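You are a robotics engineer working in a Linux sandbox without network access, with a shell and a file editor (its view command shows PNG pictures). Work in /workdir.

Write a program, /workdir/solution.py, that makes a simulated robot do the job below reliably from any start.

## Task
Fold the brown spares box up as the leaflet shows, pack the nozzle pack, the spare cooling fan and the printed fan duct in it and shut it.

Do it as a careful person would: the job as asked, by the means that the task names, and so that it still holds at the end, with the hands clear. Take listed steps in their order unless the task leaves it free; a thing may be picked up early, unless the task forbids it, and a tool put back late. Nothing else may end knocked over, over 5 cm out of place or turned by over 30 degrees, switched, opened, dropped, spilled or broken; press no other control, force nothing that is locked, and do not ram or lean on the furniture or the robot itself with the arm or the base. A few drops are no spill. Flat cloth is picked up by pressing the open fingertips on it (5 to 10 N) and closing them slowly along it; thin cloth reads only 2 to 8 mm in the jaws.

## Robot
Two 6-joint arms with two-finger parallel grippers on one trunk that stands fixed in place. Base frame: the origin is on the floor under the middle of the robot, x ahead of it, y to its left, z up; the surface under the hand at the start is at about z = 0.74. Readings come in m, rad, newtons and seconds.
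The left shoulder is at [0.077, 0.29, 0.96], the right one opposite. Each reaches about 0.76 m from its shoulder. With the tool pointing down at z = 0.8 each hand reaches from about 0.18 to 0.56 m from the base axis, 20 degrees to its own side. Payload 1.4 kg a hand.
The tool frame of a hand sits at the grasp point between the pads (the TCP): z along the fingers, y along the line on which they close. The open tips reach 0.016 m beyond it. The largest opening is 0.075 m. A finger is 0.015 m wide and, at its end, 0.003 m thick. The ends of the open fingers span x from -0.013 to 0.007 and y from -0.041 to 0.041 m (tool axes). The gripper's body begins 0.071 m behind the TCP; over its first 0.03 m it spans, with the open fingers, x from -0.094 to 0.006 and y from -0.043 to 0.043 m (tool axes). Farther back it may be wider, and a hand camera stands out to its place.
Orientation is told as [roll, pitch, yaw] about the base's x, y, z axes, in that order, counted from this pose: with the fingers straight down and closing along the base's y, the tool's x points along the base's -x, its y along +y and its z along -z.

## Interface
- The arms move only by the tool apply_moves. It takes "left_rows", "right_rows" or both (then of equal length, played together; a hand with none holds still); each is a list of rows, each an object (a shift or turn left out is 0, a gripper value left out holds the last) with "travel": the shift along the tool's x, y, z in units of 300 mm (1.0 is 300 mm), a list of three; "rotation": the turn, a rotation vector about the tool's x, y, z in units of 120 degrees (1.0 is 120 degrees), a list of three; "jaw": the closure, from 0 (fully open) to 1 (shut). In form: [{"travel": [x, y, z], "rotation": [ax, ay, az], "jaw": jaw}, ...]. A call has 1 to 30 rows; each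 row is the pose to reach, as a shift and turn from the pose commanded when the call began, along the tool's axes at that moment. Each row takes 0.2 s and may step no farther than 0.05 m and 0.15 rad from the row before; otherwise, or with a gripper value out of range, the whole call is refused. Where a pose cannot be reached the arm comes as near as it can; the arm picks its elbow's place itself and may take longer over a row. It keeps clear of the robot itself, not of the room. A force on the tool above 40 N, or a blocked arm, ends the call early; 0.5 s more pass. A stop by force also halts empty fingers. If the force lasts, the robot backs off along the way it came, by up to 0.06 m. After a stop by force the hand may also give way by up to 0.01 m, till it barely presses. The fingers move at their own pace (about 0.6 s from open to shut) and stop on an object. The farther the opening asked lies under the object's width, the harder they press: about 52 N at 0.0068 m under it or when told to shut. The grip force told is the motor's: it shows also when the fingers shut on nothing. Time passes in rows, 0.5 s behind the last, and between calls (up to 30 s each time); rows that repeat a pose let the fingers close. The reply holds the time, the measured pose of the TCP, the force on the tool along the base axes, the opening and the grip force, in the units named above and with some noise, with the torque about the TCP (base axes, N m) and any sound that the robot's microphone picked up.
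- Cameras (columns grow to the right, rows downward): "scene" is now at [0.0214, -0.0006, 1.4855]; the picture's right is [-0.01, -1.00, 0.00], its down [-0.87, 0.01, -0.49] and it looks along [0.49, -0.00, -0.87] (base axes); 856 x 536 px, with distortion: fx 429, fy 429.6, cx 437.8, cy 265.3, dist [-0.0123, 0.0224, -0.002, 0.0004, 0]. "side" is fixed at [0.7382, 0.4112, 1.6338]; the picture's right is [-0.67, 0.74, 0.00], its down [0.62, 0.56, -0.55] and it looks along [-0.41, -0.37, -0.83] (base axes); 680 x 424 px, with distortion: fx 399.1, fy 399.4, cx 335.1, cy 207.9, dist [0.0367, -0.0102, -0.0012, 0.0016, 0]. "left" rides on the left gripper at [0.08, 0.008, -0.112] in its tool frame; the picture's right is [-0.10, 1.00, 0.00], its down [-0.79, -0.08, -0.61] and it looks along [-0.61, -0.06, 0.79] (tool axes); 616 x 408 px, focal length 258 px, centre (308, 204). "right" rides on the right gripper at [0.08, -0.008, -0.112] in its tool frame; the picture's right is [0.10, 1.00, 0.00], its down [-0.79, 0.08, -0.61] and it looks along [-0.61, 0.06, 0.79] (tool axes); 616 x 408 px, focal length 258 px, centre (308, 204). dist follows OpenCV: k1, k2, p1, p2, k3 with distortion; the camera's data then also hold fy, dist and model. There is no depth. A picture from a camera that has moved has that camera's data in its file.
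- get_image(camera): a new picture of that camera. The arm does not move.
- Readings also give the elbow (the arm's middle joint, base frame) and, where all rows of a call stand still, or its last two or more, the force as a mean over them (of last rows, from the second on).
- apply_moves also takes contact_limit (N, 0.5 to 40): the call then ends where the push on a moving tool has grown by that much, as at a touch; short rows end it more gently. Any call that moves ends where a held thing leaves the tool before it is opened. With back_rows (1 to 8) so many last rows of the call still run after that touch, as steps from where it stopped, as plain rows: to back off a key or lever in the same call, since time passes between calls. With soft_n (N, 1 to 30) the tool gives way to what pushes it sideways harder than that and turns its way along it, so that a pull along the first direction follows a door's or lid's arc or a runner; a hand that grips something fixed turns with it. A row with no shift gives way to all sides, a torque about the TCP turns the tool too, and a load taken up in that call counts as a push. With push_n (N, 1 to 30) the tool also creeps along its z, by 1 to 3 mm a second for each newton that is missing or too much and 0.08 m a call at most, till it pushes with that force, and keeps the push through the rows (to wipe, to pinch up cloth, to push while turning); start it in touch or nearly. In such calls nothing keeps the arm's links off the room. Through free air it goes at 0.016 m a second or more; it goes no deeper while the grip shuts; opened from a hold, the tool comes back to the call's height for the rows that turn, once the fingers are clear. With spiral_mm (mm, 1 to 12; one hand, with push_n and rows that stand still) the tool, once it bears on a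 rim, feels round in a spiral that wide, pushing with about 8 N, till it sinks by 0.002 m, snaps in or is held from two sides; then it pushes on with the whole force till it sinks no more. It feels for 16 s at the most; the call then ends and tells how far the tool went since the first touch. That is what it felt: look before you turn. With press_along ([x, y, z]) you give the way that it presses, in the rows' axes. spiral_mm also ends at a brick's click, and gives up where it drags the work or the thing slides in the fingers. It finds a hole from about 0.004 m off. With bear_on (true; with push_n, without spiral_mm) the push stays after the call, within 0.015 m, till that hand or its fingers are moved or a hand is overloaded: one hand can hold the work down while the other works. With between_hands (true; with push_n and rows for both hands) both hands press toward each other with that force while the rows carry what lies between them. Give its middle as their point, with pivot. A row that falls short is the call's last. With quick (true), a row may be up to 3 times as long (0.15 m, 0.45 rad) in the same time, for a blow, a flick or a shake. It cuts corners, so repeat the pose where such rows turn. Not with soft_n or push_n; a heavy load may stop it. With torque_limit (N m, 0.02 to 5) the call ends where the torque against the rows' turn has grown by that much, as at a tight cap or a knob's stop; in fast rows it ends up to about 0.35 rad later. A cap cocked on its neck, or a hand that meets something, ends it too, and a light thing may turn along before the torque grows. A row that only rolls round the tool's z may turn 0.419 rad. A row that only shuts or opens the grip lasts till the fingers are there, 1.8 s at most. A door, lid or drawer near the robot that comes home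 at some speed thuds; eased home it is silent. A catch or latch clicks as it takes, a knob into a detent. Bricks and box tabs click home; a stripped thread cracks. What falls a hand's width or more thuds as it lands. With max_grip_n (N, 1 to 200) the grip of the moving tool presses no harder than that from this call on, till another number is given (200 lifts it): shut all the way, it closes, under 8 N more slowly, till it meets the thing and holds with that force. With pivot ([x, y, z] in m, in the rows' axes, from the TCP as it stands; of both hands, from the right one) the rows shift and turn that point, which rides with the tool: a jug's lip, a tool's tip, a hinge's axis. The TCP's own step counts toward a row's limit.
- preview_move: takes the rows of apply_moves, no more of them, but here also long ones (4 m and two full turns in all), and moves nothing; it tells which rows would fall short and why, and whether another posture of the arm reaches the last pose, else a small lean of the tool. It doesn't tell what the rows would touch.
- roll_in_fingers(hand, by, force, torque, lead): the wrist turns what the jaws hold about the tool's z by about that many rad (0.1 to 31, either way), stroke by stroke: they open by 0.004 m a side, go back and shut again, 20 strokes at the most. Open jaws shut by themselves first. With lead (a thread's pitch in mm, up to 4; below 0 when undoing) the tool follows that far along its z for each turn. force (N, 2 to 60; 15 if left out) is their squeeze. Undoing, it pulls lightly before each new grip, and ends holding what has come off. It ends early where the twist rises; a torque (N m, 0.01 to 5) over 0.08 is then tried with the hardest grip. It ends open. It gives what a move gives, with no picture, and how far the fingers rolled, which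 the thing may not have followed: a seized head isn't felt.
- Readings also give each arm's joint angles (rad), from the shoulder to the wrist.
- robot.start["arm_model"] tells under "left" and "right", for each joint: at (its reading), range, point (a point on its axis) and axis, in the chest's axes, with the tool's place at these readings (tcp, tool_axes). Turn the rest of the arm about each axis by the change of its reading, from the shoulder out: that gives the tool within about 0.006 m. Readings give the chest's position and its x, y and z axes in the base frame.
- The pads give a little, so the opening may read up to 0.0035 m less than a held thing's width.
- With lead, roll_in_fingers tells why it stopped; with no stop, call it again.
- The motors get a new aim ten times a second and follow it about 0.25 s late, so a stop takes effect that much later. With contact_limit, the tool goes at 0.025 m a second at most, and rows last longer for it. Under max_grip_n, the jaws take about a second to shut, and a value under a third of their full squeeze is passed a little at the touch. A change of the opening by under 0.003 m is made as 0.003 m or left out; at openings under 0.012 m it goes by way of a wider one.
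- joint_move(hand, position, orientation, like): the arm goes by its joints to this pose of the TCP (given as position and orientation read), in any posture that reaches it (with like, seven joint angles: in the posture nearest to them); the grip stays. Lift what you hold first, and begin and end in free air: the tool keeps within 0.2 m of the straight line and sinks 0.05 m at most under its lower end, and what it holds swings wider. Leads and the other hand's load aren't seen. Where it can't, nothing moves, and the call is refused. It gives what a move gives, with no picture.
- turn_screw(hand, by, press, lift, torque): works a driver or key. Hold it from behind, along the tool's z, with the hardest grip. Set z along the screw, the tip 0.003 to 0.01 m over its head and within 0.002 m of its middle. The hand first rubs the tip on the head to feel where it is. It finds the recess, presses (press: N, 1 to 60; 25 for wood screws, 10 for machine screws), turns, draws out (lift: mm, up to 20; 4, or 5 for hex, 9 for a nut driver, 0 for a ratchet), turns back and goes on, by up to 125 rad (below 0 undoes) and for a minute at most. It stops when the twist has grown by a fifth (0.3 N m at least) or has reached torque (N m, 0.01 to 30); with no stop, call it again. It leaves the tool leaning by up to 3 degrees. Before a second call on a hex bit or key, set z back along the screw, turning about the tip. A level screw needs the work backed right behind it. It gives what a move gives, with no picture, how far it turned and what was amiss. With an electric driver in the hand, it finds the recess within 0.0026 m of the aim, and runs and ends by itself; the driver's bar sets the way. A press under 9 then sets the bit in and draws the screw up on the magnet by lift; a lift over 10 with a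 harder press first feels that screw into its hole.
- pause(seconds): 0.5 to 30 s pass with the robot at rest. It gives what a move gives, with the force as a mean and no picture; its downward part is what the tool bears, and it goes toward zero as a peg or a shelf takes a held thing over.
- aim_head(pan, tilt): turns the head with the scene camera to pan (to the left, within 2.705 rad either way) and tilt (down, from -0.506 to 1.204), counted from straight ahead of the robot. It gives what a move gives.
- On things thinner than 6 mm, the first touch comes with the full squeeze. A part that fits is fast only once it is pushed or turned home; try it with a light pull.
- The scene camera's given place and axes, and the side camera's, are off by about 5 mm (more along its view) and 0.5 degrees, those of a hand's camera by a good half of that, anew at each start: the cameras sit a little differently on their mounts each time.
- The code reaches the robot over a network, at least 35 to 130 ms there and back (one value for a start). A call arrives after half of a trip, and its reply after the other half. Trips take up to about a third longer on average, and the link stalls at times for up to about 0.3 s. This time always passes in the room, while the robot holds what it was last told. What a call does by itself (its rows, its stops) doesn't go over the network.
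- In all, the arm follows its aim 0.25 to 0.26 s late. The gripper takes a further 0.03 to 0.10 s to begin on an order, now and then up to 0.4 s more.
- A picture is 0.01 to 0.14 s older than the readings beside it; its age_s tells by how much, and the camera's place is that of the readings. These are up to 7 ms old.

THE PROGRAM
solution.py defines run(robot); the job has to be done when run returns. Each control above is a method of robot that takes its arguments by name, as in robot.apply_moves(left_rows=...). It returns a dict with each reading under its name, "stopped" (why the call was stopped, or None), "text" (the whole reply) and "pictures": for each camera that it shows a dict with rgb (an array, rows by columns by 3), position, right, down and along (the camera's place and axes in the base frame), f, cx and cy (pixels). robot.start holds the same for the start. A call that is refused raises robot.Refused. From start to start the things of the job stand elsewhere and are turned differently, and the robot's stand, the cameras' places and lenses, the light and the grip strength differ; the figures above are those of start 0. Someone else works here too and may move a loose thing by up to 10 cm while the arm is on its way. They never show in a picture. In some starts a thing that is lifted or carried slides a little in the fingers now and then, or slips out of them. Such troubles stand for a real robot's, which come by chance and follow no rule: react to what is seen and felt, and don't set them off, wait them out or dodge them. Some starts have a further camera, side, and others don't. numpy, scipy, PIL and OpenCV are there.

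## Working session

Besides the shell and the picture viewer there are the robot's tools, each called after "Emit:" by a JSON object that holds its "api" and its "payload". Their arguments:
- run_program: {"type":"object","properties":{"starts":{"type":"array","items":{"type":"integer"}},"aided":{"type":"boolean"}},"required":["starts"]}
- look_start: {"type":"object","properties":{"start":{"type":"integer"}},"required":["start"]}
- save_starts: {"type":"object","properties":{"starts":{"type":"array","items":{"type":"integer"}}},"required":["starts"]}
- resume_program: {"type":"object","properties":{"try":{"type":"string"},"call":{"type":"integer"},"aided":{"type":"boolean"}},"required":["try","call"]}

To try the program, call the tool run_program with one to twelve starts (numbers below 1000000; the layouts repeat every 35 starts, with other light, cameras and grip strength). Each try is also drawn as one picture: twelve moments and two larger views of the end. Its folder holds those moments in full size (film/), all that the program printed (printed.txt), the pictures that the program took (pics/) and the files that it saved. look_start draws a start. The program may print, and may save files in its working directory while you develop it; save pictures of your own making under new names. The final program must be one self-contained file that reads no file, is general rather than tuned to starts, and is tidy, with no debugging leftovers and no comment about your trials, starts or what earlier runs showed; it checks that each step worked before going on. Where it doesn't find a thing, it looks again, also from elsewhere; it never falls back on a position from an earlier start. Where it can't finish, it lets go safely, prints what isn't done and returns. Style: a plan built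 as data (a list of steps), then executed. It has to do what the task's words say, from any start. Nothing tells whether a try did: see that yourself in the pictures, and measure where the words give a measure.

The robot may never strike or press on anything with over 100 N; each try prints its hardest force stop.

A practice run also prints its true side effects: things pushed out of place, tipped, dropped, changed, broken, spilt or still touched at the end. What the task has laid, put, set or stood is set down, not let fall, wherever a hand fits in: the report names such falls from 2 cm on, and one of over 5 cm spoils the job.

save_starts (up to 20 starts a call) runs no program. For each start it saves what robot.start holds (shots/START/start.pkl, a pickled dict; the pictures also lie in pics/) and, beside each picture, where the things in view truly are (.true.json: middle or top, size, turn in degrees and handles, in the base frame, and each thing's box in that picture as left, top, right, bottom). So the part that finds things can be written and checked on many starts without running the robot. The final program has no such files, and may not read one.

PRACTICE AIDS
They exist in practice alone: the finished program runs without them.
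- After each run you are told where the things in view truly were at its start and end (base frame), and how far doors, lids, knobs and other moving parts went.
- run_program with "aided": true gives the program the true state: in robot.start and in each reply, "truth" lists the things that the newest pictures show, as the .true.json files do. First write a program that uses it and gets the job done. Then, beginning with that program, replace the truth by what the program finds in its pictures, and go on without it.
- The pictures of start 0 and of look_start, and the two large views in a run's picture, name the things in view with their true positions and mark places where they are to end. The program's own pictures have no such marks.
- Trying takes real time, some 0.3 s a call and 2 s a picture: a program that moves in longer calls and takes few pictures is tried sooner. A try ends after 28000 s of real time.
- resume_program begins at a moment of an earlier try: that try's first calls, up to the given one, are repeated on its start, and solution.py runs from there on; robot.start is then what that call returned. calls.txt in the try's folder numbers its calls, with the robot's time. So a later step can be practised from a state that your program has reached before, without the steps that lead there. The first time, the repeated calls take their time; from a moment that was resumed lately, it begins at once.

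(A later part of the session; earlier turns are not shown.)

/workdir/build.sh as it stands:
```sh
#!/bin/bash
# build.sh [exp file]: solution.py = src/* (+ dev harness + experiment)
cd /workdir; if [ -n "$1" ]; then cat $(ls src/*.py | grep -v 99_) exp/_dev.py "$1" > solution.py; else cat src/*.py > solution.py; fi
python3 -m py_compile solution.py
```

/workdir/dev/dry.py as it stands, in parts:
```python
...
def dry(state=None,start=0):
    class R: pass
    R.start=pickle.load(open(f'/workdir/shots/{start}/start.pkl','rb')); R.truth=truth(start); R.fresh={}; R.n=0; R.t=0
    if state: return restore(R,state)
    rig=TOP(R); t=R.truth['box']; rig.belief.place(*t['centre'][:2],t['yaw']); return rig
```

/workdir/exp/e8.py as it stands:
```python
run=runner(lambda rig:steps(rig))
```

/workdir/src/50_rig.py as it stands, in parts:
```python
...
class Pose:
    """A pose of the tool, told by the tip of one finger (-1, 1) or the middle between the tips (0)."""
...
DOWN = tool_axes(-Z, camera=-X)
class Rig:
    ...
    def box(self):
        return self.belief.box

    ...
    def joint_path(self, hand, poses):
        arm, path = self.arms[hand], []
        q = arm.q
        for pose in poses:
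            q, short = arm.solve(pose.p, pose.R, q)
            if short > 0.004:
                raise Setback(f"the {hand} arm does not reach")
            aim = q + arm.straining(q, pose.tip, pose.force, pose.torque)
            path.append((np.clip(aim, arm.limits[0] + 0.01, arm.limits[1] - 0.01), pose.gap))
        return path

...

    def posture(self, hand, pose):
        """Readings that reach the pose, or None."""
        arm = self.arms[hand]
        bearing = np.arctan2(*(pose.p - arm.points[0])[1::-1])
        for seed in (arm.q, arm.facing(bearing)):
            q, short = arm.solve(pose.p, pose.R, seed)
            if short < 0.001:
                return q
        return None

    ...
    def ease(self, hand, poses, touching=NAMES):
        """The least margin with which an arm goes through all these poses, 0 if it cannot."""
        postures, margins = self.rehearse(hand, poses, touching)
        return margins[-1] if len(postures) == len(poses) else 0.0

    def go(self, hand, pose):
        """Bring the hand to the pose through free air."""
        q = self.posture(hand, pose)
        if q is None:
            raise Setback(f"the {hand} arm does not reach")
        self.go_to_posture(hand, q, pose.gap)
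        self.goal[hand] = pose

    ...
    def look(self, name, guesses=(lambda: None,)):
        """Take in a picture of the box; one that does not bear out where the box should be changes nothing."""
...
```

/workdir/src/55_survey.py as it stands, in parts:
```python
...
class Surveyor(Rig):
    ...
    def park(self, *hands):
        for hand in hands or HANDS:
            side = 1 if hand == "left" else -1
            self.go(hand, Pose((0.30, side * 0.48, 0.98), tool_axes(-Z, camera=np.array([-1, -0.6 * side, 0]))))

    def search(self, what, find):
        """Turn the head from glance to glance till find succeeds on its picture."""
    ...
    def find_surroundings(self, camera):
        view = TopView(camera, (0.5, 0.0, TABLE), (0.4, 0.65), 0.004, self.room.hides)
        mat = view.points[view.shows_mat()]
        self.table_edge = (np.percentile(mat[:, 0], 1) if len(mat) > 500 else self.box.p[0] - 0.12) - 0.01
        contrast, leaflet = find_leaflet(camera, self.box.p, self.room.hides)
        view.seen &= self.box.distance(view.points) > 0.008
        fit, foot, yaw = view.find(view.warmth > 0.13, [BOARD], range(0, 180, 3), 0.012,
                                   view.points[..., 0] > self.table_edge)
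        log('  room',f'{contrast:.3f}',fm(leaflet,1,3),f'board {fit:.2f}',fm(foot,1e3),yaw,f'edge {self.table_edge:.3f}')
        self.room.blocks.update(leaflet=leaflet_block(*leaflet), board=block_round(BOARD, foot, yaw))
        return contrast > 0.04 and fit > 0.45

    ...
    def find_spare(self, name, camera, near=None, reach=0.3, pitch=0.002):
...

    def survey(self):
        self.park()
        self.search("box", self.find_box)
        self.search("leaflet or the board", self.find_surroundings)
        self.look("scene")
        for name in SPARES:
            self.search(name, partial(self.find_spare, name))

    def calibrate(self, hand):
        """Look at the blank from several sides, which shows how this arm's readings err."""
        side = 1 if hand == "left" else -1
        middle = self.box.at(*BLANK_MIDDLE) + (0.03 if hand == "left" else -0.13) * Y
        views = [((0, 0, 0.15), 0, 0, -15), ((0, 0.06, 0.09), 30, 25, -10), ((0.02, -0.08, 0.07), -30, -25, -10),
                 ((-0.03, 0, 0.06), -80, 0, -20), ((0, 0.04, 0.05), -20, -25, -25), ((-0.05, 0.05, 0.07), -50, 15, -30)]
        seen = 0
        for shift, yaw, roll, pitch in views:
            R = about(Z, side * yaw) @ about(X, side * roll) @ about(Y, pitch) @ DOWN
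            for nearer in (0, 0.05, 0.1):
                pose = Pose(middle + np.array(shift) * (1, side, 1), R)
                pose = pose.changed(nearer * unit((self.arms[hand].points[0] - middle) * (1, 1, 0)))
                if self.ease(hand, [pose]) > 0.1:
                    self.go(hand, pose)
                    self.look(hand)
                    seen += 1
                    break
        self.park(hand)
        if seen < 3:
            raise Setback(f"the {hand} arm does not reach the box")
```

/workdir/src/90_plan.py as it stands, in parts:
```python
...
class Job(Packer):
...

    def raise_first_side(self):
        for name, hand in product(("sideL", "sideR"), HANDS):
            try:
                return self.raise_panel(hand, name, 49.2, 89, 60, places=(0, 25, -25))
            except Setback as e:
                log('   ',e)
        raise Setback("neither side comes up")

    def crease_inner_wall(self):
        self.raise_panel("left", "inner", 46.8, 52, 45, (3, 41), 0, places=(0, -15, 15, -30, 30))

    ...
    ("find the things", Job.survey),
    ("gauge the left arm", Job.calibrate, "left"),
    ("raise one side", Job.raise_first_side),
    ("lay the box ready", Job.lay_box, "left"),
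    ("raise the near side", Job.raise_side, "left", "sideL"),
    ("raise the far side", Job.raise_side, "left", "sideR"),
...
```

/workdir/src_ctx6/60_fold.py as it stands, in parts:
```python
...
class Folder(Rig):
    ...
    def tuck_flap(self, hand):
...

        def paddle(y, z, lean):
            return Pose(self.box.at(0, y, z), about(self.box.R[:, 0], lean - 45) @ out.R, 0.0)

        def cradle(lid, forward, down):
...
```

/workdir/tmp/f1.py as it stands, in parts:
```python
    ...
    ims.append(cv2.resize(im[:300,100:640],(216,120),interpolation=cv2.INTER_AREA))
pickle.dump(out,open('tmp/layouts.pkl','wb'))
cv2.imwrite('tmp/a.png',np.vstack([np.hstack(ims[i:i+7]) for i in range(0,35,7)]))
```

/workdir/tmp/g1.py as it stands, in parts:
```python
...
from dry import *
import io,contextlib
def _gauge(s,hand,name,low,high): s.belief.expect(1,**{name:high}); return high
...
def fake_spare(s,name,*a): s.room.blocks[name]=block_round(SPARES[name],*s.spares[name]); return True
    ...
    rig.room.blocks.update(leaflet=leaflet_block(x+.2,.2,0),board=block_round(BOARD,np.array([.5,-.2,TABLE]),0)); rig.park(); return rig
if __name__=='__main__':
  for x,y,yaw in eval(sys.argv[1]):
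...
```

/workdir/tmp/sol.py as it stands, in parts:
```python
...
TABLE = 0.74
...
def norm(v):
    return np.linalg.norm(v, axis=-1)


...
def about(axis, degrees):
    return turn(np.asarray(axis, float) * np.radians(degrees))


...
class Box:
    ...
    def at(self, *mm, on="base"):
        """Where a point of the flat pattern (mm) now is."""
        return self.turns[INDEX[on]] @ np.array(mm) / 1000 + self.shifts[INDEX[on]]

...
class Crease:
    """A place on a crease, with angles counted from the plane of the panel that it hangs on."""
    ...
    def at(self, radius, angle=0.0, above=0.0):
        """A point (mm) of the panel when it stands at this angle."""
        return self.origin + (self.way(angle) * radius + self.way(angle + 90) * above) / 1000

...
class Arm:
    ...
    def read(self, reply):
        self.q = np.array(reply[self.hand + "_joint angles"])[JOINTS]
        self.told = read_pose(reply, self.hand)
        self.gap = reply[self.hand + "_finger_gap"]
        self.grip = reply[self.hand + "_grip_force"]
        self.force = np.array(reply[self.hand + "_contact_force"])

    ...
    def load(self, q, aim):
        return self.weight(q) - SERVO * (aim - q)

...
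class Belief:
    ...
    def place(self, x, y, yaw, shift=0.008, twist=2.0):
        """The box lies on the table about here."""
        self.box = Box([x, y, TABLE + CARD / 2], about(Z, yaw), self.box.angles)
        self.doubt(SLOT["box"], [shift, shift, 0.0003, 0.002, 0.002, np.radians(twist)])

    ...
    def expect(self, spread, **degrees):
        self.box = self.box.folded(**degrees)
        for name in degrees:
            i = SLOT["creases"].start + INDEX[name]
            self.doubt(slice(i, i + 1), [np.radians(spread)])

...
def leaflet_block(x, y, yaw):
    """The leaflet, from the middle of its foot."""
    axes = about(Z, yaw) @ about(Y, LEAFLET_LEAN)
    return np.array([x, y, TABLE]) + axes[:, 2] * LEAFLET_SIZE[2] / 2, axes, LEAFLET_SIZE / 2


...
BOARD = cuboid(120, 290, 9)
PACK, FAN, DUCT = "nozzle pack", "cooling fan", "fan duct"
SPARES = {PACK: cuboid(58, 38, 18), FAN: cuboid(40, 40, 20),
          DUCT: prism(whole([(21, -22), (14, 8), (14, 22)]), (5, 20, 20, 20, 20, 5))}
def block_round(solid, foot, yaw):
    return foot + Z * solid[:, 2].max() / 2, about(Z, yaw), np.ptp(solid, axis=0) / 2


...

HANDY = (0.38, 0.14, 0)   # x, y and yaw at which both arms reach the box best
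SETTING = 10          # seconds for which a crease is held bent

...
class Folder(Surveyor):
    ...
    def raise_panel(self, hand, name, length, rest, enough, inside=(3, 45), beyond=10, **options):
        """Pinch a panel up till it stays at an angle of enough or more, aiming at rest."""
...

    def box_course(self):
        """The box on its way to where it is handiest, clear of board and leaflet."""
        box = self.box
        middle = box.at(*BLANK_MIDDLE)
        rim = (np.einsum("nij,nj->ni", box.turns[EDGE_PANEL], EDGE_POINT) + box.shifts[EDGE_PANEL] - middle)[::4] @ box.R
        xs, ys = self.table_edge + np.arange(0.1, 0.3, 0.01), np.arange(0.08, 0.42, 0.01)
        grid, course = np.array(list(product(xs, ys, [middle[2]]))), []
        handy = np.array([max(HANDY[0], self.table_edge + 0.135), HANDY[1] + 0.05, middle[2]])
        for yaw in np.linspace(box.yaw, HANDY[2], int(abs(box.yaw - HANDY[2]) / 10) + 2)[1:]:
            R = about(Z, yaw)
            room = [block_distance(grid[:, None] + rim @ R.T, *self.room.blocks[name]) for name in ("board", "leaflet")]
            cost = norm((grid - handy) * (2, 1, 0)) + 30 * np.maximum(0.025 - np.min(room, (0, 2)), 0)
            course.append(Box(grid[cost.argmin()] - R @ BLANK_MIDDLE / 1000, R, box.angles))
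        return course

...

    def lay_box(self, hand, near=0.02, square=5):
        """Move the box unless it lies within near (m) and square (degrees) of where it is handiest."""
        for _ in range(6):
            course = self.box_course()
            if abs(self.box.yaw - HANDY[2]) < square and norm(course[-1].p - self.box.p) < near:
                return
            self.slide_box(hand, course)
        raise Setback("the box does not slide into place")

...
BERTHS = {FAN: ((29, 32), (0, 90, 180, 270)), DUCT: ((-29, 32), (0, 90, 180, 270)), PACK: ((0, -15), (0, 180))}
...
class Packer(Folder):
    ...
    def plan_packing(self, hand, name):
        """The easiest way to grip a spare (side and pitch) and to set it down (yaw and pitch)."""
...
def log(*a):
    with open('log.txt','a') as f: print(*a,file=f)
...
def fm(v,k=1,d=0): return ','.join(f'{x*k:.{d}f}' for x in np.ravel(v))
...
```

```bash
cd /workdir && python3 - <<'E'
p='src/55_survey.py'; s=open(p).read()
s=s.replace("else self.box.p[0] - 0.12) - 0.01","else self.box.p[0] - 0.1) - 0.017")
a=s.index('    def survey'); b=s.index('    def calibrate')
s=s[:a]+'''    def survey(self):
        self.park()
        self.search("box", self.find_box)
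        self.look("scene")
        self.search("leaflet, the board or a spare", lambda camera: self.find_surroundings(camera)
                    and all([self.find_spare(name, camera) for name in SPARES]))

'''+s[b:]
open(p,'w').write(s)
p='src/50_rig.py'; s=open(p).read()
s=s.replace("            if short > 0.004:\n","            if short > 0.012:\n")
s=s.replace('''    def posture(self, hand, pose):''','''    def posture(self, hand, pose, within=0.001):''').replace("            if short < 0.001:\n                return q","            if short < within:\n                return q")
s=s.replace('''        q = self.posture(hand, pose)
        if q is None:
            raise''','''        q = self.posture(hand, pose, 0.01)
        if q is None:
            raise''')
open(p,'w').write(s)
p='src/60_fold.py'; s=open(p).read()
s=s.replace('HANDY = (0.38, 0.14, 0)   # x, y and yaw at which both arms reach the box best\n','')
s=s.replace('''    def box_course(self):
        """The box on its way to where it is handiest, clear of board and leaflet."""''','''    def box_course(self, y):
        """The box on its way to lying square, within easy reach and about at y, clear of board and leaflet."""''')
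s=s.replace("self.table_edge + np.arange(0.1, 0.3, 0.01)","self.table_edge + np.arange(0.108, 0.3, 0.01)")
s=s.replace("np.array([max(HANDY[0], self.table_edge + 0.135), HANDY[1] + 0.05, middle[2]])","np.array([0.39, y + 0.05, middle[2]])")
s=s.replace("np.linspace(box.yaw, HANDY[2], int(abs(box.yaw - HANDY[2]) / 10) + 2)[1:]","np.linspace(box.yaw, 0, int(abs(box.yaw) / 10) + 2)[1:]")
s=s.replace('''    def lay_box(self, hand, near=0.02, square=5):
        """Move the box unless it lies within near (m) and square (degrees) of where it is handiest."""
        for _ in range(6):
            course = self.box_course()
            if abs(self.box.yaw - HANDY[2]) < square and norm(course[-1].p - self.box.p) < near:
                return''','''    def lay_box(self, hand, y):
        for _ in range(6):
            course = self.box_course(y)
            if abs(self.box.yaw) < 5 and (abs(course[-1].p - self.box.p) < (0.012, 0.03, 1)).all():
                return''')
s=s.replace('''        def paddle(y, z, lean):
            return Pose(self.box.at(0, y, z), about(self.box.R[:, 0], lean - 45) @ out.R, 0.0)
''','''        def pitched(y, z, lean, pitch):
            return Pose(self.box.at(0, y, z), self.box.R @ about(X, lean) @ about(Y, pitch) @ DOWN, 0.0)

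        paddle = partial(pitched, pitch=max((0, -10, -20, -30), key=lambda pitch: pitch / 300 + min(
            self.ease(hand, [pitched(-100, 70, 15, pitch), pitched(-55, 63, 15, pitch)]), 0.25)))
        log('  paddle',paddle.keywords)
''')
open(p,'w').write(s)
p='src/90_plan.py'; s=open(p).read()
s=s.replace('''    ("lay the box ready", Job.lay_box, "left"),
    ("raise the near''','''    ("lay the box ready", Job.lay_box, "left", 0.21),
    ("raise the near''').replace('''    ("lay the box ready", Job.lay_box, "left"),''','''    ("lay the box between the arms", Job.lay_box, "left", 0.14),''')
s=s.replace('''    ("gauge the left arm", Job.calibrate, "left"),
''','''    ("gauge the left arm", Job.calibrate, "left"),
    ("look again", Job.survey),
''')
open(p,'w').write(s)
E
./build.sh exp/e8.py
cat > tmp/g2.py <<'E'
exec(open('tmp/g1.py').read().split("if __name__")[0])
LAY=pickle.load(open('tmp/layouts.pkl','rb'))
LAY[13]['leaf']=(.62,.25,0); LAY[24]['leaf']=(.74,.2,0); LAY[32]['leaf']=(.63,.1,0)
def layout_(s):
    rig=dry(start=s); T=rig.robot.truth; rig.table_edge=round((LAY[s]['edge']-.017-.19)/.05)*.05+.19
    d=np.array(T['duct']['centre']); d[2]=TABLE
    rig.room.blocks.update(leaflet=leaflet_block(*LAY[s]['leaf']),board=block_round(BOARD,d,T['duct']['yaw']))
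    for n,k in ((PACK,'pack'),(FAN,'fan'),(DUCT,'duct')):
        rig.spares[n]=np.r_[T[k]['centre'][:2],.749],T[k]['yaw']; fake_spare(rig,n)
    rig.park(); return rig
sol.log=lambda *a:L.append(' '.join(map(str,a)))
for s in eval(sys.argv[2]):
    rig=layout_(s); L=[]; o=f'{s} e{rig.table_edge:.2f}'
    if sys.argv[1]=='lay':
        try:
            rig.raise_first_side(); o+=' '+' '.join(l.split()[1] for l in L if 'pinch' in l)+f" {rig.box['sideL']:.0f},{rig.box['sideR']:.0f}"; rig.lay_box('left',.21)
        except Setback as e: o+=' FAIL '+str(e)
        print(o,[l for l in L if 'pinch' not in l],fm(rig.box.p[:2],1e3),flush=True)
    else:
        rig.belief.place(max(.39,rig.table_edge+.108),.14,0); rig.belief.expect(1,sideL=90,sideR=90,fearL=90,fearR=90,bearL=90,bearR=90,front=90,top=90,inner=90,back=48,lid=20,flap=58,wingL=95,wingR=95)
        for n in BERTHS:
            try:
                rig.room.blocks.pop(n); g,st=rig.plan_packing('right',n); o+=f" | {n[-4:]} {L[-1].split('(')[-3][:4] if 0 else ''}{g} {st} {float(re.findall(r'[-0-9.]+',L[-1].replace('float64',''))[0]):.2f}"
                rig.room.blocks[n]=block_round(SPARES[n],rig.box.at(*BERTHS[n][0],1.4),st[0])
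            except Setback as e: o+=f' | {n[-4:]} FAIL'
        print(o,flush=True)
E
sed -i 's/^import io,contextlib/import io,contextlib,re/' tmp/g1.py
python3 tmp/g2.py lay "range(35)" > tmp/g1a.txt 2>&1 & cd /workdir; sleep 3; python3 tmp/g2.py pack "range(35)" > tmp/g1b.txt 2>&1; wait; cut -c1-190 tmp/g1a.txt tmp/g1b.txt
```

```text
0 e0.19 sideL sideL sideL 83,0 ["  slide ('sideL', 0, 0, 1) 2 1 388,210,741"] 388,210
1 e0.24 sideL sideL 88,0 ["  slide ('sideL', 0, 0, 1) 5 4 388,210,741"] 388,210
2 e0.34 sideL sideL sideL 80,0 ["  slide ('sideL', 0, 0, 1) 3 2 448,210,741"] 448,210
3 e0.29 sideL sideL sideL 81,0 ["  slide ('sideL', 0, 0, 1) 3 2 398,210,741"] 398,210
4 e0.29 sideL sideL sideL sideL 75,0 ["  slide ('sideL', 0, 0, 1) 2 1 398,210,741"] 398,210
5 e0.29 sideL sideL sideL 81,0 ["  slide ('sideL', 0, 0, 1) 4 3 398,210,741"] 398,210
6 e0.34 sideL sideL sideL 74,0 ["  slide ('sideL', 0, 0, 1) 2 1 448,210,741"] 448,210
7 e0.24 sideL sideL sideL 83,0 ["  slide ('sideL', 0, 0, 1) 2 1 388,210,741"] 388,210
8 e0.19 sideL sideL 88,0 ["  slide ('sideL', 0, 0, 1) 3 2 388,210,741"] 388,210
9 e0.29 sideL sideL sideL sideL 75,0 ["  slide ('sideL', 0, 0, 1) 2 1 398,210,741"] 398,210
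10 e0.24 sideL sideL sideL 80,0 ["  slide ('sideL', 0, 0, 1) 2 1 388,210,741"] 388,210
11 e0.19 sideL sideL 88,0 ["  slide ('sideL', 0, 0, 1) 3 2 388,210,741"] 388,210
12 e0.24 sideL sideL sideL 80,0 ["  slide ('sideL', 0, 0, 1) 3 2 388,240,741"] 388,240
13 e0.24 sideL sideL sideL 81,0 ["  slide ('sideL', 0, 0, -1) 4 3 388,240,741"] 388,240
14 e0.34 sideL sideL sideL sideL 75,0 ["  slide ('sideL', 0, 0, 1) 2 1 448,210,741"] 448,210
15 e0.34 sideL sideL sideL sideL 73,0 ["  slide ('sideL', 0, 0, 1) 3 2 448,210,741"] 448,210
16 e0.29 sideL sideL sideL 83,0 ["  slide ('sideL', 0, 0, 1) 4 3 398,270,741"] 398,270
17 e0.29 sideL sideL sideL 81,0 ["  slide ('sideL', 0, 0, 1) 4 3 398,210,741"] 398,210
18 e0.24 sideL sideL 88,0 ["  slide ('sideL', 0, 0, 1) 19 18 388,210,741"] 388,210
19 e0.34 sideL sideL 88,0 ["  slide ('sideL', 0, -20, 1) 5 4 448,210,741"] 448,210
20 e0.24 sideL sideL 88,0 ["  slide ('sideL', 0, 0, 1) 4 3 388,210,741"] 388,210
21 e0.24 sideL sideL sideL 80,0 ["  slide ('sideL', 0, 0, 1) 4 3 388,210,741"] 388,210
22 e0.29 sideL sideL sideL 83,0 ["  slide ('sideL', 0, 0, 1) 3 2 398,210,741"] 398,210
23 e0.29 sideL sideL sideL 81,0 ["  slide ('sideL', 0, -20, -1) 4 3 398,210,741"] 398,210
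24 e0.34 sideL sideL sideL sideL 75,0 ["  slide ('sideL', 0, 0, 1) 3 2 448,210,741"] 448,210
25 e0.29 sideL sideL 88,0 ["  slide ('sideL', 0, 0, 1) 4 3 398,210,741"] 398,210
26 e0.29 sideL sideL sideL 81,0 ["  slide ('sideL', 0, 0, 1) 3 2 398,210,741"] 398,210
27 e0.29 sideL sideL sideL 81,0 ["  slide ('sideL', 0, 0, 1) 2 1 398,210,741"] 398,210
28 e0.24 sideL sideL 88,0 ["  slide ('sideL', 0, 0, 1) 4 3 388,210,741"] 388,210
29 e0.29 sideL sideL sideL 75,0 ["  slide ('sideL', 0, 0, 1) 3 2 398,210,741"] 398,210
30 e0.24 sideL sideL sideL 83,0 ["  slide ('sideL', 0, 0, 1) 2 1 388,210,741"] 388,210
31 e0.24 sideL sideL 88,0 ["  slide ('sideL', 0, 0, 1) 3 2 388,210,741"] 388,210
32 e0.24 sideL sideL sideL 83,0 ["  slide ('sideL', 0, 0, 1) 2 1 388,210,741"] 388,210
33 e0.29 sideL sideL sideL 81,0 ["  slide ('sideL', 0, 0, 1) 4 3 398,210,741"] 398,210
34 e0.24 sideL sideL 88,0 ["  slide ('sideL', 25, 0, -1) 18 17 388,210,741"] 388,210
Traceback (most recent call last):
  File "/workdir/tmp/g2.py", line 23, in <module>
    rig.room.blocks.pop(n); g,st=rig.plan_packing('right',n); o+=f" | {n[-4:]} {L[-1].split('(')[-3][:4] if 0 else ''}{g} {st} {float(re.findall(r'[-0-9.]+',L[-1].replace('float64',''))[0]):
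                                                                                                                                ~~~~~^^^^^^^^^^^^^^^^^^^^^^^^^^^^^^^^^^^^^^^^^^^^^^^^^^^^^^^^
ValueError: could not convert string to float: '.'
```

```bash
cd /workdir && sed -i "s/r'\[-0-9.\]+'/r'-?[0-9][0-9.]*'/" tmp/g2.py && python3 - <<'E'
p='src/90_plan.py'; s=open(p).read()
a=s.index('    def raise_first_side'); b=s.index('    def crease_inner_wall')
s=s[:a]+'''    def raise_first_side(self, hand):
        nearer = min(("sideL", "sideR"), key=lambda name: norm(Crease(self.box, name).origin - self.arms[hand].points[0]))
        self.raise_panel(hand, nearer, 49.2, 89, 60, places=(0, 25, -25))

'''+s[b:]
s=s.replace('Job.raise_first_side)','Job.raise_first_side, "left")')
open(p,'w').write(s)
E
sed -i "s/raise_first_side()/raise_first_side('left')/" tmp/g2.py; ./build.sh exp/e8.py; python3 tmp/g2.py pack "range(35)" 2>&1 | cut -c1-150; python3 tmp/g2.py lay "(18,34)"
```

```text
0 e0.19 |  fan (180, -45) (270, -45) 0.03 | duct (180, -30) (270, -30) 0.06 | pack (270, -15) (180, -15) 0.07
1 e0.24 |  fan (270, -30) (180, -30) 0.03 | duct (0, -30) (90, -30) 0.06 | pack (270, -15) (180, -15) 0.07
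2 e0.34 |  fan (270, -45) (180, -45) -0.02 | duct (0, -45) (90, -45) 0.03 | pack (270, -30) (180, -30) 0.06
3 e0.29 |  fan (270, -45) (180, -45) -0.01 | duct (0, -30) (90, -30) 0.06 | pack (270, -30) (180, -30) 0.06
4 e0.29 |  fan (90, -45) (0, -45) 0.03 | duct (0, -30) (90, -30) 0.06 | pack (90, -30) (0, -30) 0.06
5 e0.29 |  fan (90, -45) (0, -45) 0.03 | duct (180, -30) (270, -30) 0.06 | pack (90, -30) (0, -30) 0.06
6 e0.34 |  fan FAIL | duct (180, -45) (270, -45) 0.02 | pack FAIL
7 e0.24 |  fan (90, -45) (0, -45) 0.03 | duct (180, -30) (270, -30) 0.06 | pack (90, -30) (0, -30) 0.06
8 e0.19 |  fan (90, -30) (0, -30) 0.03 | duct (0, -30) (90, -30) 0.06 | pack (90, -15) (0, -15) 0.07
9 e0.29 |  fan (270, -45) (180, -45) -0.01 | duct (180, -30) (270, -30) 0.06 | pack (270, -30) (180, -30) 0.06
10 e0.24 |  fan (0, -45) (90, -45) 0.03 | duct (0, -30) (90, -30) 0.06 | pack (90, -15) (0, -15) 0.07
11 e0.19 |  fan (180, -45) (270, -45) 0.03 | duct (180, -30) (270, -30) 0.06 | pack (90, -15) (0, -15) 0.07
12 e0.24 |  fan (0, -30) (90, -30) 0.03 | duct (0, -30) (90, -30) 0.06 | pack (270, -15) (180, -15) 0.07
13 e0.24 |  fan (180, -45) (270, -45) 0.03 | duct (180, -30) (270, -30) 0.06 | pack (90, -15) (0, -15) 0.07
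14 e0.34 |  fan (90, -45) (0, -45) 0.03 | duct FAIL | pack FAIL
15 e0.34 |  fan (270, -45) (180, -45) -0.01 | duct (0, -45) (90, -45) 0.02 | pack (270, -30) (180, -30) 0.06
16 e0.29 |  fan (90, -45) (0, -45) 0.03 | duct (0, -30) (90, -30) 0.06 | pack (90, -30) (0, -30) 0.06
17 e0.29 |  fan (0, -45) (90, -45) 0.03 | duct (0, -30) (90, -30) 0.06 | pack (270, -30) (180, -30) 0.06
18 e0.24 |  fan (90, -45) (0, -45) 0.03 | duct (180, -30) (270, -30) 0.06 | pack (90, -15) (0, -15) 0.07
19 e0.34 |  fan (90, -45) (0, -45) 0.03 | duct (180, -30) (270, -30) 0.03 | pack (90, -30) (0, -30) 0.06
20 e0.24 |  fan (0, -45) (90, -45) 0.03 | duct (0, -30) (90, -30) 0.06 | pack (270, -15) (180, -15) 0.07
21 e0.24 |  fan (270, -30) (180, -30) 0.02 | duct (0, -30) (90, -30) 0.06 | pack (270, -15) (180, -15) 0.07
22 e0.29 |  fan (180, -45) (270, -45) 0.03 | duct (180, -45) (270, -45) 0.03 | pack FAIL
23 e0.29 |  fan (90, -45) (0, -45) 0.03 | duct (0, -30) (90, -30) 0.06 | pack (90, -30) (0, -30) 0.06
24 e0.34 |  fan (0, -45) (90, -45) 0.03 | duct (0, -45) (90, -45) 0.03 | pack (90, -30) (0, -30) 0.06
25 e0.29 |  fan (90, -45) (0, -45) 0.03 | duct FAIL | pack (90, -45) (0, -33) -0.18
26 e0.29 |  fan (90, -45) (0, -45) 0.03 | duct (0, -30) (90, -30) 0.06 | pack (90, -30) (0, -30) 0.06
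27 e0.29 |  fan (90, -45) (0, -45) 0.03 | duct (180, -30) (270, -30) 0.06 | pack (90, -45) (0, -33) -0.18
28 e0.24 |  fan (270, -30) (180, -30) 0.03 | duct (0, -30) (90, -30) 0.06 | pack (270, -15) (180, -15) 0.07
29 e0.29 |  fan (90, -45) (0, -45) 0.03 | duct (180, -30) (270, -30) 0.06 | pack (90, -30) (0, -30) 0.06
30 e0.24 |  fan (90, -30) (0, -30) 0.03 | duct (0, -30) (90, -30) 0.06 | pack (90, -15) (0, -15) 0.07
31 e0.24 |  fan (270, -30) (180, -30) 0.02 | duct (0, -30) (90, -30) 0.06 | pack (270, -15) (180, -15) 0.06
32 e0.24 |  fan (180, -45) (270, -45) 0.03 | duct (180, -30) (270, -30) 0.06 | pack (90, -15) (0, -15) 0.07
33 e0.29 |  fan (0, -45) (90, -45) 0.03 | duct (0, -30) (90, -30) 0.06 | pack (90, -30) (0, -30) 0.06
34 e0.24 |  fan (180, -30) (270, -30) 0.03 | duct (180, -30) (270, -30) 0.06 | pack (90, -15) (0, -15) 0.07
18 e0.24 sideR sideR sideR 0,80 ["  slide ('sideR', 0, 20, -1) 19 18 388,210,741"] 388,210
34 e0.24 sideR sideR sideR 0,81 ["  slide ('sideR', 0, 0, 1) 18 17 388,210,741"] 388,210
```

Emit:
{"api": "run_program", "payload": {"starts": [19,34], "aided": true}}

```text
start 19: the program ran to its end; ended at 244 s after 87 calls; force stops 0; side effects: spares box right side is still touched; picture: runs/060_start19/film.png
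truly, at the start (base frame, m): brown spares box middle [0.53, 0.062, 0.741], turned 38.0 degrees; nozzle pack middle [0.605, -0.226, 0.758], turned -73.0 degrees; brown spares box inside top [0.529, 0.064, 0.743], turned 38.0 degrees; spare cooling fan middle [0.442, -0.275, 0.759], turned -73.0 degrees; printed fan duct middle [0.523, -0.25, 0.759], turned -73.0 degrees; brown spares box left lid wing middle [0.337, 0.146, 0.741], turned to 0.0 degrees (shut 90.0, open 0.0); brown spares box left back ear middle [0.385, 0.067, 0.741], turned to 0.0 degrees (shut 90.0, open 0.0); brown spares box lid middle [0.417, 0.206, 0.741], turned to -0.0 degrees (shut 90.0, open 0.0); brown spares box back wall middle [0.472, 0.136, 0.741], turned to -0.0 degrees (shut 90.0, open 0.0); brown spares box lid flap middle [0.366, 0.272, 0.741], turned to 0.0 degrees (shut 90.0, open 0.0); brown spares box left side middle [0.443, -0.006, 0.741], turned to 0.0 degrees (shut 90.0, open 0.0); spares order board middle [0.518, -0.252, 0.744], turned -73.0 degrees; brown spares box right lid wing middle [0.495, 0.27, 0.741], turned to 0.0 degrees (shut 90.0, open 0.0); brown spares box left front ear middle [0.501, -0.081, 0.741], turned to -0.0 degrees (shut 90.0, open 0.0); brown spares box right back ear middle [0.56, 0.204, 0.741], turned to 0.0 degrees (shut 90.0, open 0.0); brown spares box front wall middle [0.588, -0.011, 0.741], turned to -0.0 degrees (shut 90.0, open 0.0)
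truly, at the end (base frame, m): brown spares box middle [0.427, 0.21, 0.742], turned 0.0 degrees; nozzle pack middle [0.605, -0.226, 0.758], turned -73.0 degrees; brown spares box inside top [0.427, 0.211, 0.743], turned 0.0 degrees; spare cooling fan middle [0.442, -0.275, 0.759], turned -73.0 degrees; printed fan duct middle [0.523, -0.25, 0.759], turned -73.0 degrees; brown spares box right side middle [0.536, 0.209, 0.752], turned to 24.1 degrees (shut 90.0, open 0.0); brown spares box right front ear middle [0.536, 0.114, 0.752], turned to 0.0 degrees (shut 90.0, open 0.0); brown spares box right back ear middle [0.536, 0.303, 0.752], turned to 0.5 degrees (shut 90.0, open 0.0); brown spares box front wall middle [0.427, 0.116, 0.742], turned to 0.0 degrees (shut 90.0, open 0.0); brown spares box back wall middle [0.427, 0.303, 0.742], turned to 0.0 degrees (shut 90.0, open 0.0); brown spares box wall top middle [0.427, 0.088, 0.742], turned to -0.0 degrees (shut 90.0, open 0.0); brown spares box inner wall middle [0.427, 0.06, 0.742], turned to -0.0 degrees (shut 90.0, open 0.0); brown spares box left side middle [0.337, 0.21, 0.766], turned to 81.5 degrees (shut 90.0, open 0.0); brown spares box right lid wing middle [0.528, 0.395, 0.742], turned to 0.0 degrees (shut 90.0, open 0.0); brown spares box left front ear middle [0.337, 0.115, 0.766], turned to 0.6 degrees (shut 90.0, open 0.0); brown spares box left back ear middle [0.337, 0.303, 0.766], turned to 0.6 degrees (shut 90.0, open 0.0)
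truly, parts that move: brown spares box left lid wing turns from 90 (shut) to 0 (open) degrees: 0 at the start, 0 to 0 on the way, 0 at the end; brown spares box left back ear turns from 90 (shut) to 0 (open) degrees: 0 at the start, -11.2 to 0.6 on the way, 0.6 at the end; brown spares box lid turns from 90 (shut) to 0 (open) degrees: -0 at the start, -0.1 to -0 on the way, -0 at the end; brown spares box back wall turns from 90 (shut) to 0 (open) degrees: -0 at the start, -0 to 0.4 on the way, 0 at the end; brown spares box lid flap turns from 90 (shut) to 0 (open) degrees: 0 at the start, 0 to 0 on the way, 0 at the end; brown spares box left side turns from 90 (shut) to 0 (open) degrees: 0 at the start, 0 to 140 on the way, 81.5 at the end; brown spares box right lid wing turns from 90 (shut) to 0 (open) degrees: 0 at the start, 0 to 0 on the way, 0 at the end; brown spares box left front ear turns from 90 (shut) to 0 (open) degrees: -0 at the start, -11.2 to 0.6 on the way, 0.6 at the end

start 34: the program ran to its end; ended at 79 s after 36 calls; force stops 0; side effects: spares box is still touched; picture: runs/060_start34/film.png
truly, at the start (base frame, m): brown spares box middle [0.385, 0.283, 0.741], turned -163.0 degrees; nozzle pack middle [0.536, -0.095, 0.758], turned -86.0 degrees; brown spares box inside top [0.386, 0.281, 0.743], turned -163.0 degrees; spare cooling fan middle [0.367, -0.106, 0.759], turned -86.0 degrees; printed fan duct middle [0.452, -0.101, 0.759], turned -86.0 degrees; brown spares box right side middle [0.279, 0.25, 0.741], turned to 0.0 degrees (shut 90.0, open 0.0); brown spares box right back ear middle [0.307, 0.161, 0.741], turned to 0.0 degrees (shut 90.0, open 0.0); brown spares box back wall middle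 [0.413, 0.193, 0.741], turned to -0.0 degrees (shut 90.0, open 0.0); brown spares box right front ear middle [0.251, 0.341, 0.741], turned to -0.0 degrees (shut 90.0, open 0.0); brown spares box front wall middle [0.358, 0.372, 0.741], turned to -0.0 degrees (shut 90.0, open 0.0); brown spares box right lid wing middle [0.344, 0.076, 0.741], turned to 0.0 degrees (shut 90.0, open 0.0); brown spares box wall top middle [0.35, 0.399, 0.741], turned to -0.0 degrees (shut 90.0, open 0.0); brown spares box lid middle [0.439, 0.108, 0.741], turned to -0.0 degrees (shut 90.0, open 0.0); brown spares box left side middle [0.492, 0.315, 0.741], turned to -0.0 degrees (shut 90.0, open 0.0); brown spares box inner wall middle [0.342, 0.425, 0.741], turned to -0.0 degrees (shut 90.0, open 0.0); brown spares box left back ear middle [0.519, 0.226, 0.741], turned to 0.0 degrees (shut 90.0, open 0.0)
truly, at the end (base frame, m): brown spares box middle [0.384, 0.282, 0.741], turned -163.0 degrees; nozzle pack middle [0.536, -0.095, 0.758], turned -86.0 degrees; brown spares box inside top [0.384, 0.28, 0.743], turned -163.0 degrees; spare cooling fan middle [0.367, -0.106, 0.759], turned -86.0 degrees; printed fan duct middle [0.452, -0.101, 0.759], turned -86.0 degrees; brown spares box right side middle [0.28, 0.25, 0.752], turned to 25.4 degrees (shut 90.0, open 0.0); brown spares box right front ear middle [0.252, 0.341, 0.752], turned to 0.0 degrees (shut 90.0, open 0.0); brown spares box right back ear middle [0.307, 0.161, 0.752], turned to 0.0 degrees (shut 90.0, open 0.0); brown spares box front wall middle [0.356, 0.371, 0.742], turned to 0.0 degrees (shut 90.0, open 0.0); brown spares box back wall middle [0.411, 0.192, 0.741], turned to 0.0 degrees (shut 90.0, open 0.0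); brown spares box wall top middle [0.348, 0.398, 0.742], turned to -0.0 degrees (shut 90.0, open 0.0); brown spares box inner wall middle [0.34, 0.424, 0.742], turned to -0.0 degrees (shut 90.0, open 0.0); brown spares box right lid wing middle [0.342, 0.075, 0.742], turned to 0.0 degrees (shut 90.0, open 0.0); brown spares box lid middle [0.437, 0.108, 0.742], turned to 0.0 degrees (shut 90.0, open 0.0); brown spares box left side middle [0.49, 0.315, 0.742], turned to -0.0 degrees (shut 90.0, open 0.0); brown spares box left front ear middle [0.462, 0.405, 0.742], turned to 0.0 degrees (shut 90.0, open 0.0)
truly, parts that move: brown spares box right side turns from 90 (shut) to 0 (open) degrees: 0 at the start, 0 to 49 on the way, 25.4 at the end; brown spares box right back ear turns from 90 (shut) to 0 (open) degrees: 0 at the start, 0 to 0 on the way, 0 at the end; brown spares box back wall turns from 90 (shut) to 0 (open) degrees: -0 at the start, -0 to -0 on the way, 0 at the end; brown spares box right front ear turns from 90 (shut) to 0 (open) degrees: -0 at the start, -0 to -0 on the way, 0 at the end; brown spares box front wall turns from 90 (shut) to 0 (open) degrees: -0 at the start, -0 to -0 on the way, 0 at the end; brown spares box right lid wing turns from 90 (shut) to 0 (open) degrees: 0 at the start, 0 to 0 on the way, 0 at the end; brown spares box wall top turns from 90 (shut) to 0 (open) degrees: -0 at the start, -0 to -0 on the way, -0 at the end; brown spares box lid turns from 90 (shut) to 0 (open) degrees: -0 at the start, -0 to -0 on the way, 0 at the end
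```

```bash
cd /workdir && cat > l.sh <<'E'
#!/bin/bash
# l.sh N [tail]: compact logs of the newest N runs
for d in $(ls -d /workdir/runs/* | tail -${1:-1}); do echo "#### $d"; grep -vE "^== mark| bite | grip " $d/log.txt | sed -E 's/ dR [-0-9,]+//g; s/ t0//; s/np.float64//g; s/  +/ /g' | cut -c1-${3:-150} | tail -${2:-60}; tail -3 $d/printed.txt; done
E
chmod +x l.sh; ./l.sh 2 150
```

```text
#### /workdir/runs/060_start19
-- 0 find the things
 box 0.75 538,64,740 40
 look 5 s 293/356 
 room 0.110 0.733,0.114,-5.280 board 0.78 524,-250,740 108 edge 0.351
 spare nozzle pack 0.63 613,-220,749 120
 spare cooling fan 0.80 445,-270,749 24
 spare fan duct 0.92 530,-246,749 288
-- 1 gauge the left arm
 look 8 l 192/192 11,0,3 
 look 10 l 100/102 4,0,0 
 look 12 l 134/153 1,2,2 
 look 14 l 200/214 0,-0,-0 
 look 16 l 171/231 0,-0,2 
 look 18 l 181/244 0,0,-2 
-- 2 look again
 box 0.85 532,65,740 40
 look 23 s 291/356 
 room 0.107 0.728,0.114,-3.960 board 0.80 520,-250,740 108 edge 0.347
 spare nozzle pack 0.63 611,-220,749 120
 spare cooling fan 0.79 442,-271,749 0
 spare fan duct 0.92 526,-246,749 288
-- 3 raise one side
 pinch sideL start 0 inset 3 25 1 -15 45 [50. 45. 50.]
 look 26 l 130/162 1,0,0 
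 29 bent l:-92,25,4 e -9,-0,3 F -6,5,23 g45/4 | box -6,-1,-0 y-0 sideL=46
 31 off l:-86,25,64 e -2,-0,-1 F -3,5,-1 g62/0 | box -6,-1,1 y-0 sideL=20
 look 32 l 100/115 4,-0,1 
 pinch sideL start 19 inset 16 0 1 -30 60 [95. 59. 48.]
 look 34 l 116/133 3,-0,0 
 37 bent l:-83,-0,7 e -13,-0,6 F -4,3,24 g43/3 | box -2,-0,-0 y-0 sideL=82
 39 off l:-75,1,65 e -5,1,-1 F -0,-2,-1 g59/0 | box -1,-1,1 y-0 sideL=47
 look 40 l 129/146 1,1,1 
 pinch sideL start 48 inset 30 25 1 -15 60 [146. 30. 19.]
 look 42 l 179/193 -3,-1,0 
 45 bent l:-67,24,4 e -11,-1,3 F -3,2,22 g16/6 | box -3,0,-0 y-0 sideL=135
 47 off l:-61,23,65 e -4,-2,-0 F -1,4,-1 g47/0 | box -2,-0,1 y-0 sideL=80
 look 48 l 163/184 1,-1,-0 
-- 4 lay the box ready
 slide ('sideL', 25, 0, 1) 5 4 455,210,741
 look 50 l 144/236 0,0,-0 
 54 slid l:-20,244,31 e -2,2,-1 F 1,-3,-1 g2/60 | box 28,161,1 y-39 sideL=82
 look 56 l 174/245 5,1,-0 
 56 off l:-93,33,71 e -0,0,-1 F 0,-0,-1 g30/0 | box -1,-3,1 y-0 sideL=80
-- 5 raise the near side
 pinch sideL start 81 inset 45 0 -1 0 60 [161. 30. 19.]
 look 59 l 134/205 -0,1,1 
 62 bent l:-65,-1,6 e -23,-1,4 F -5,-1,24 g15/6 | box -1,-2,-0 y-0 sideL=140 fearL=-11 bearL=-11
 64 off l:-40,-4,66 e 2,-4,0 F 2,-0,-1 g59/0 | box 0,-2,1 y-0 sideL=82 fearL=1 bearL=1
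 look 65 l 125/198 -1,-3,-0 
-- 6 raise the far side
 pinch sideR start 0 inset 3 0 1 0 45 [50. 45. 50.]
 look 67 l 92/172 -2,0,0 
 70 bent l:84,-7,2 e 1,-7,0 F 3,-0,22 g45/0 | box -2,-3,-0 y0 sideR=5
 72 off l:84,-1,64 e 0,-1,-1 F -1,0,-1 g60/0 | box -4,-3,1 y0 
 look 73 l 121/163 2,-0,0 
 pinch sideR start 3 inset 3 0 1 0 45 [49. 44. 50.]
 look 75 l 92/176 -2,-2,-0 
 >> 78 stopped in row 16 (left hand): the held thing left the tool; the commanded pose is now the measured one
 79 off l:74,1,58 e -10,1,-17 F 0,0,-0 g75/0 | box -5,-3,1 y-0 sideR=18
 look 80 l 111/180 4,-1,1 
 pinch sideR start 17 inset 16 0 1 0 60 [93. 59. 49.]
 look 83 l 87/156 -1,-1,0 
 >> 86 stops so far: 1 stopped in row 17 (left hand): the arm was blocked (hand on something outside); the commanded pose is now the measured one
EXC Setback('a move ended early: stopped in row 17 (left hand): the arm was blocked (hand on something outside); the commanded pose is now the measure
 86 end l:88,-3,26 e 0,0,0 F -2,1,3 g42/0 | r:-147,-696,238 e -1,-4,-2 F -0,-0,-0 g75/0 | box -21,-2,1 y0 sideR=25
#### /workdir/runs/060_start34
-- 0 find the things
 box 0.92 382,288,740 -164
 look 5 s 324/356 
 room 0.106 0.627,0.301,9.240 board 0.80 448,-94,740 93 edge 0.247
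 spare nozzle pack 0.64 541,-86,749 80
 spare cooling fan 0.80 365,-98,749 84
 spare fan duct 0.88 454,-92,749 272
-- 1 gauge the left arm
 look 8 l 194/198 -6,-4,3 
 look 10 l 112/119 -2,1,2 
 look 12 l 142/153 -0,-1,1 
 look 14 l 175/194 1,-1,-0 
 look 16 l 215/248 -1,1,1 
 look 18 l 215/248 -1,-1,-0 
-- 2 look again
 box 0.92 383,290,740 -164
 look 23 s 325/356 
 room 0.104 0.624,0.300,9.240 board 0.80 446,-94,740 93 edge 0.243
 spare nozzle pack 0.64 539,-86,749 80
 spare cooling fan 0.78 364,-100,749 88
 spare fan duct 0.89 452,-94,749 272
-- 3 raise one side
 pinch sideR start 0 inset 3 0 1 0 45 [50. 45. 50.]
 look 26 l 132/153 0,-0,-1 
 29 bent l:93,-3,7 e 9,-3,6 F 7,-2,24 g46/5 | box 2,6,-0 y-0 sideR=49
 31 off l:84,1,67 e 0,1,1 F -4,2,-2 g59/0 | box 2,6,1 y-0 sideR=25
 look 32 l 145/190 -2,0,-0 
 pinch sideR start 26 inset 19 0 -1 0 50 [148. 50. 10.]
 look 34 l 135/168 1,-0,0 
 >> 35 left hand out of reach, approached as far as the arm can: row 15 (row 15: the arm would meet the robot's body; short by 0.01 m and 0.035 rad)
EXC Setback('a move ended early: out of reach') play:972 < follow:1015 < pinch:1326 < raise_panel:1355 < raise_first_side:1814 < steps:1990 < <lambda>
 35 end l:110,-3,2 e 0,0,0 F 2,-2,20 g75/0 | r:308,708,237 e -2,-0,-0 F -1,2,1 g75/0 | box 0,7,-0 y-0 
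```

```bash
cd /workdir && grep -E "bite|bent|pinch" runs/060_start19/log.txt | cut -c1-140; ls runs/060_start19/film runs/060_start19/pics | head -60 | tr '\n' ' '; tail -12 runs/060_start19/calls.txt | cut -c1-200; python3 dev/mont.py runs/060_start19/ov/083_left.png runs/060_start19/pics/$(ls runs/060_start19/pics | grep scene.png | tail -1) $(ls runs/060_start19/film/*.png | tail -2) -c 2 -s 1.1
```

```text
  pinch sideL start 0 inset 3 25 1 -15 45 [50. 45. 50.]
 28 bite l:-90,23,3 e -7,-2,1 dR -0,1,-0 F -1,-0,22 g52/10 | box -8,-1,-0 y-0 t0 
 29 bent l:-92,25,4 e -9,-0,3 dR 1,-0,-1 F -6,5,23 g45/4 | box -6,-1,-0 y-0 t0 sideL=46
  pinch sideL start 19 inset 16 0 1 -30 60 [95. 59. 48.]
 36 bite l:-77,-3,3 e -7,-3,2 dR -0,-0,-1 F -1,-1,23 g59/11 | box -3,-0,-0 y-0 t0 
 37 bent l:-83,-0,7 e -13,-0,6 dR 1,2,-1 F -4,3,24 g43/3 | box -2,-0,-0 y-0 t0 sideL=82
  pinch sideL start 48 inset 30 25 1 -15 60 [146.  30.  19.]
 44 bite l:-62,25,0 e -5,0,-1 dR 0,-0,-1 F -1,1,23 g59/0 | box -2,-0,-0 y-0 t0 sideL=51
 45 bent l:-67,24,4 e -11,-1,3 dR 0,1,-1 F -3,2,22 g16/6 | box -3,0,-0 y-0 t0 sideL=135
  pinch sideL start 81 inset 45 0 -1 0 60 [161.  30.  19.]
 61 bite l:-44,-3,3 e -2,-3,2 dR -0,-1,-0 F -1,1,23 g63/0 | box -1,-2,-0 y-0 t0 sideL=87
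 62 bent l:-65,-1,6 e -23,-1,4 dR -0,5,-0 F -5,-1,24 g15/6 | box -1,-2,-0 y-0 t0 sideL=140 fearL=-11 bearL=-11
  pinch sideR start 0 inset 3 0 1 0 45 [50. 45. 50.]
 69 bite l:86,-1,1 e 3,-1,-1 dR -0,-0,-0 F 1,-0,22 g51/10 | box 0,-4,-0 y0 t0 
 70 bent l:84,-7,2 e 1,-7,0 dR -0,0,-0 F 3,-0,22 g45/0 | box -2,-3,-0 y0 t0 sideR=5
  pinch sideR start 3 inset 3 0 1 0 45 [49. 44. 50.]
 77 bite l:83,-3,0 e -0,-3,-1 dR -0,-0,-0 F 4,1,21 g50/7 | box -3,-4,-0 y-0 t0 
  pinch sideR start 17 inset 16 0 1 0 60 [93. 59. 49.]
 85 bite l:73,-1,2 e 2,-1,0 dR -0,-0,0 F -2,1,23 g61/8 | box -2,-4,-0 y0 t0 
EXC Setback('a move ended early: stopped in row 17 (left hand): the arm was blocked (hand on something outside); the commanded pose is now t
runs/060_start19/film: 00_0s.png 01_8s.png 02_21s.png 03_39s.png 04_41s.png 05_68s.png 06_96s.png 07_127s.png 08_158s.png 09_181s.png 10_220s.png 11_244s.png  runs/060_start19/pics: 000_left.json 000_left.png 000_right.json 000_right.png 000_scene.json 000_scene.png 000_side.json 000_side.png 005_scene.json 005_scene.png 006_scene.json 006_scene.png 007_scene.json 007_scene.png 010_left.json 010_left.png 012_left.json 012_left.png 015_left.json 015_left.png 017_left.json 017_left.png 020_left.json 020_left.png 022_left.json 022_left.png 027_scene.json 027_scene.png 028_scene.json 028_scene.png 029_scene.json 029_scene.png 032_left.json 032_left.png 040_left.json 040_left.png 043_left.json 043_left.png 051_left.json 051_left.png 054_left.json 054_left.png 062_left.json 062_left.png 065_left.json 76 220.2 s apply_moves
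77 221.8 s apply_moves
78 226.0 s apply_moves
79 230.1 s apply_moves
80 230.2 s get_image
81 232.4 s apply_moves
82 233.3 s joint_move
83 233.4 s get_image
84 237.3 s apply_moves
85 238.9 s apply_moves
86 243.5 s apply_moves
87 243.6 s get_image
```

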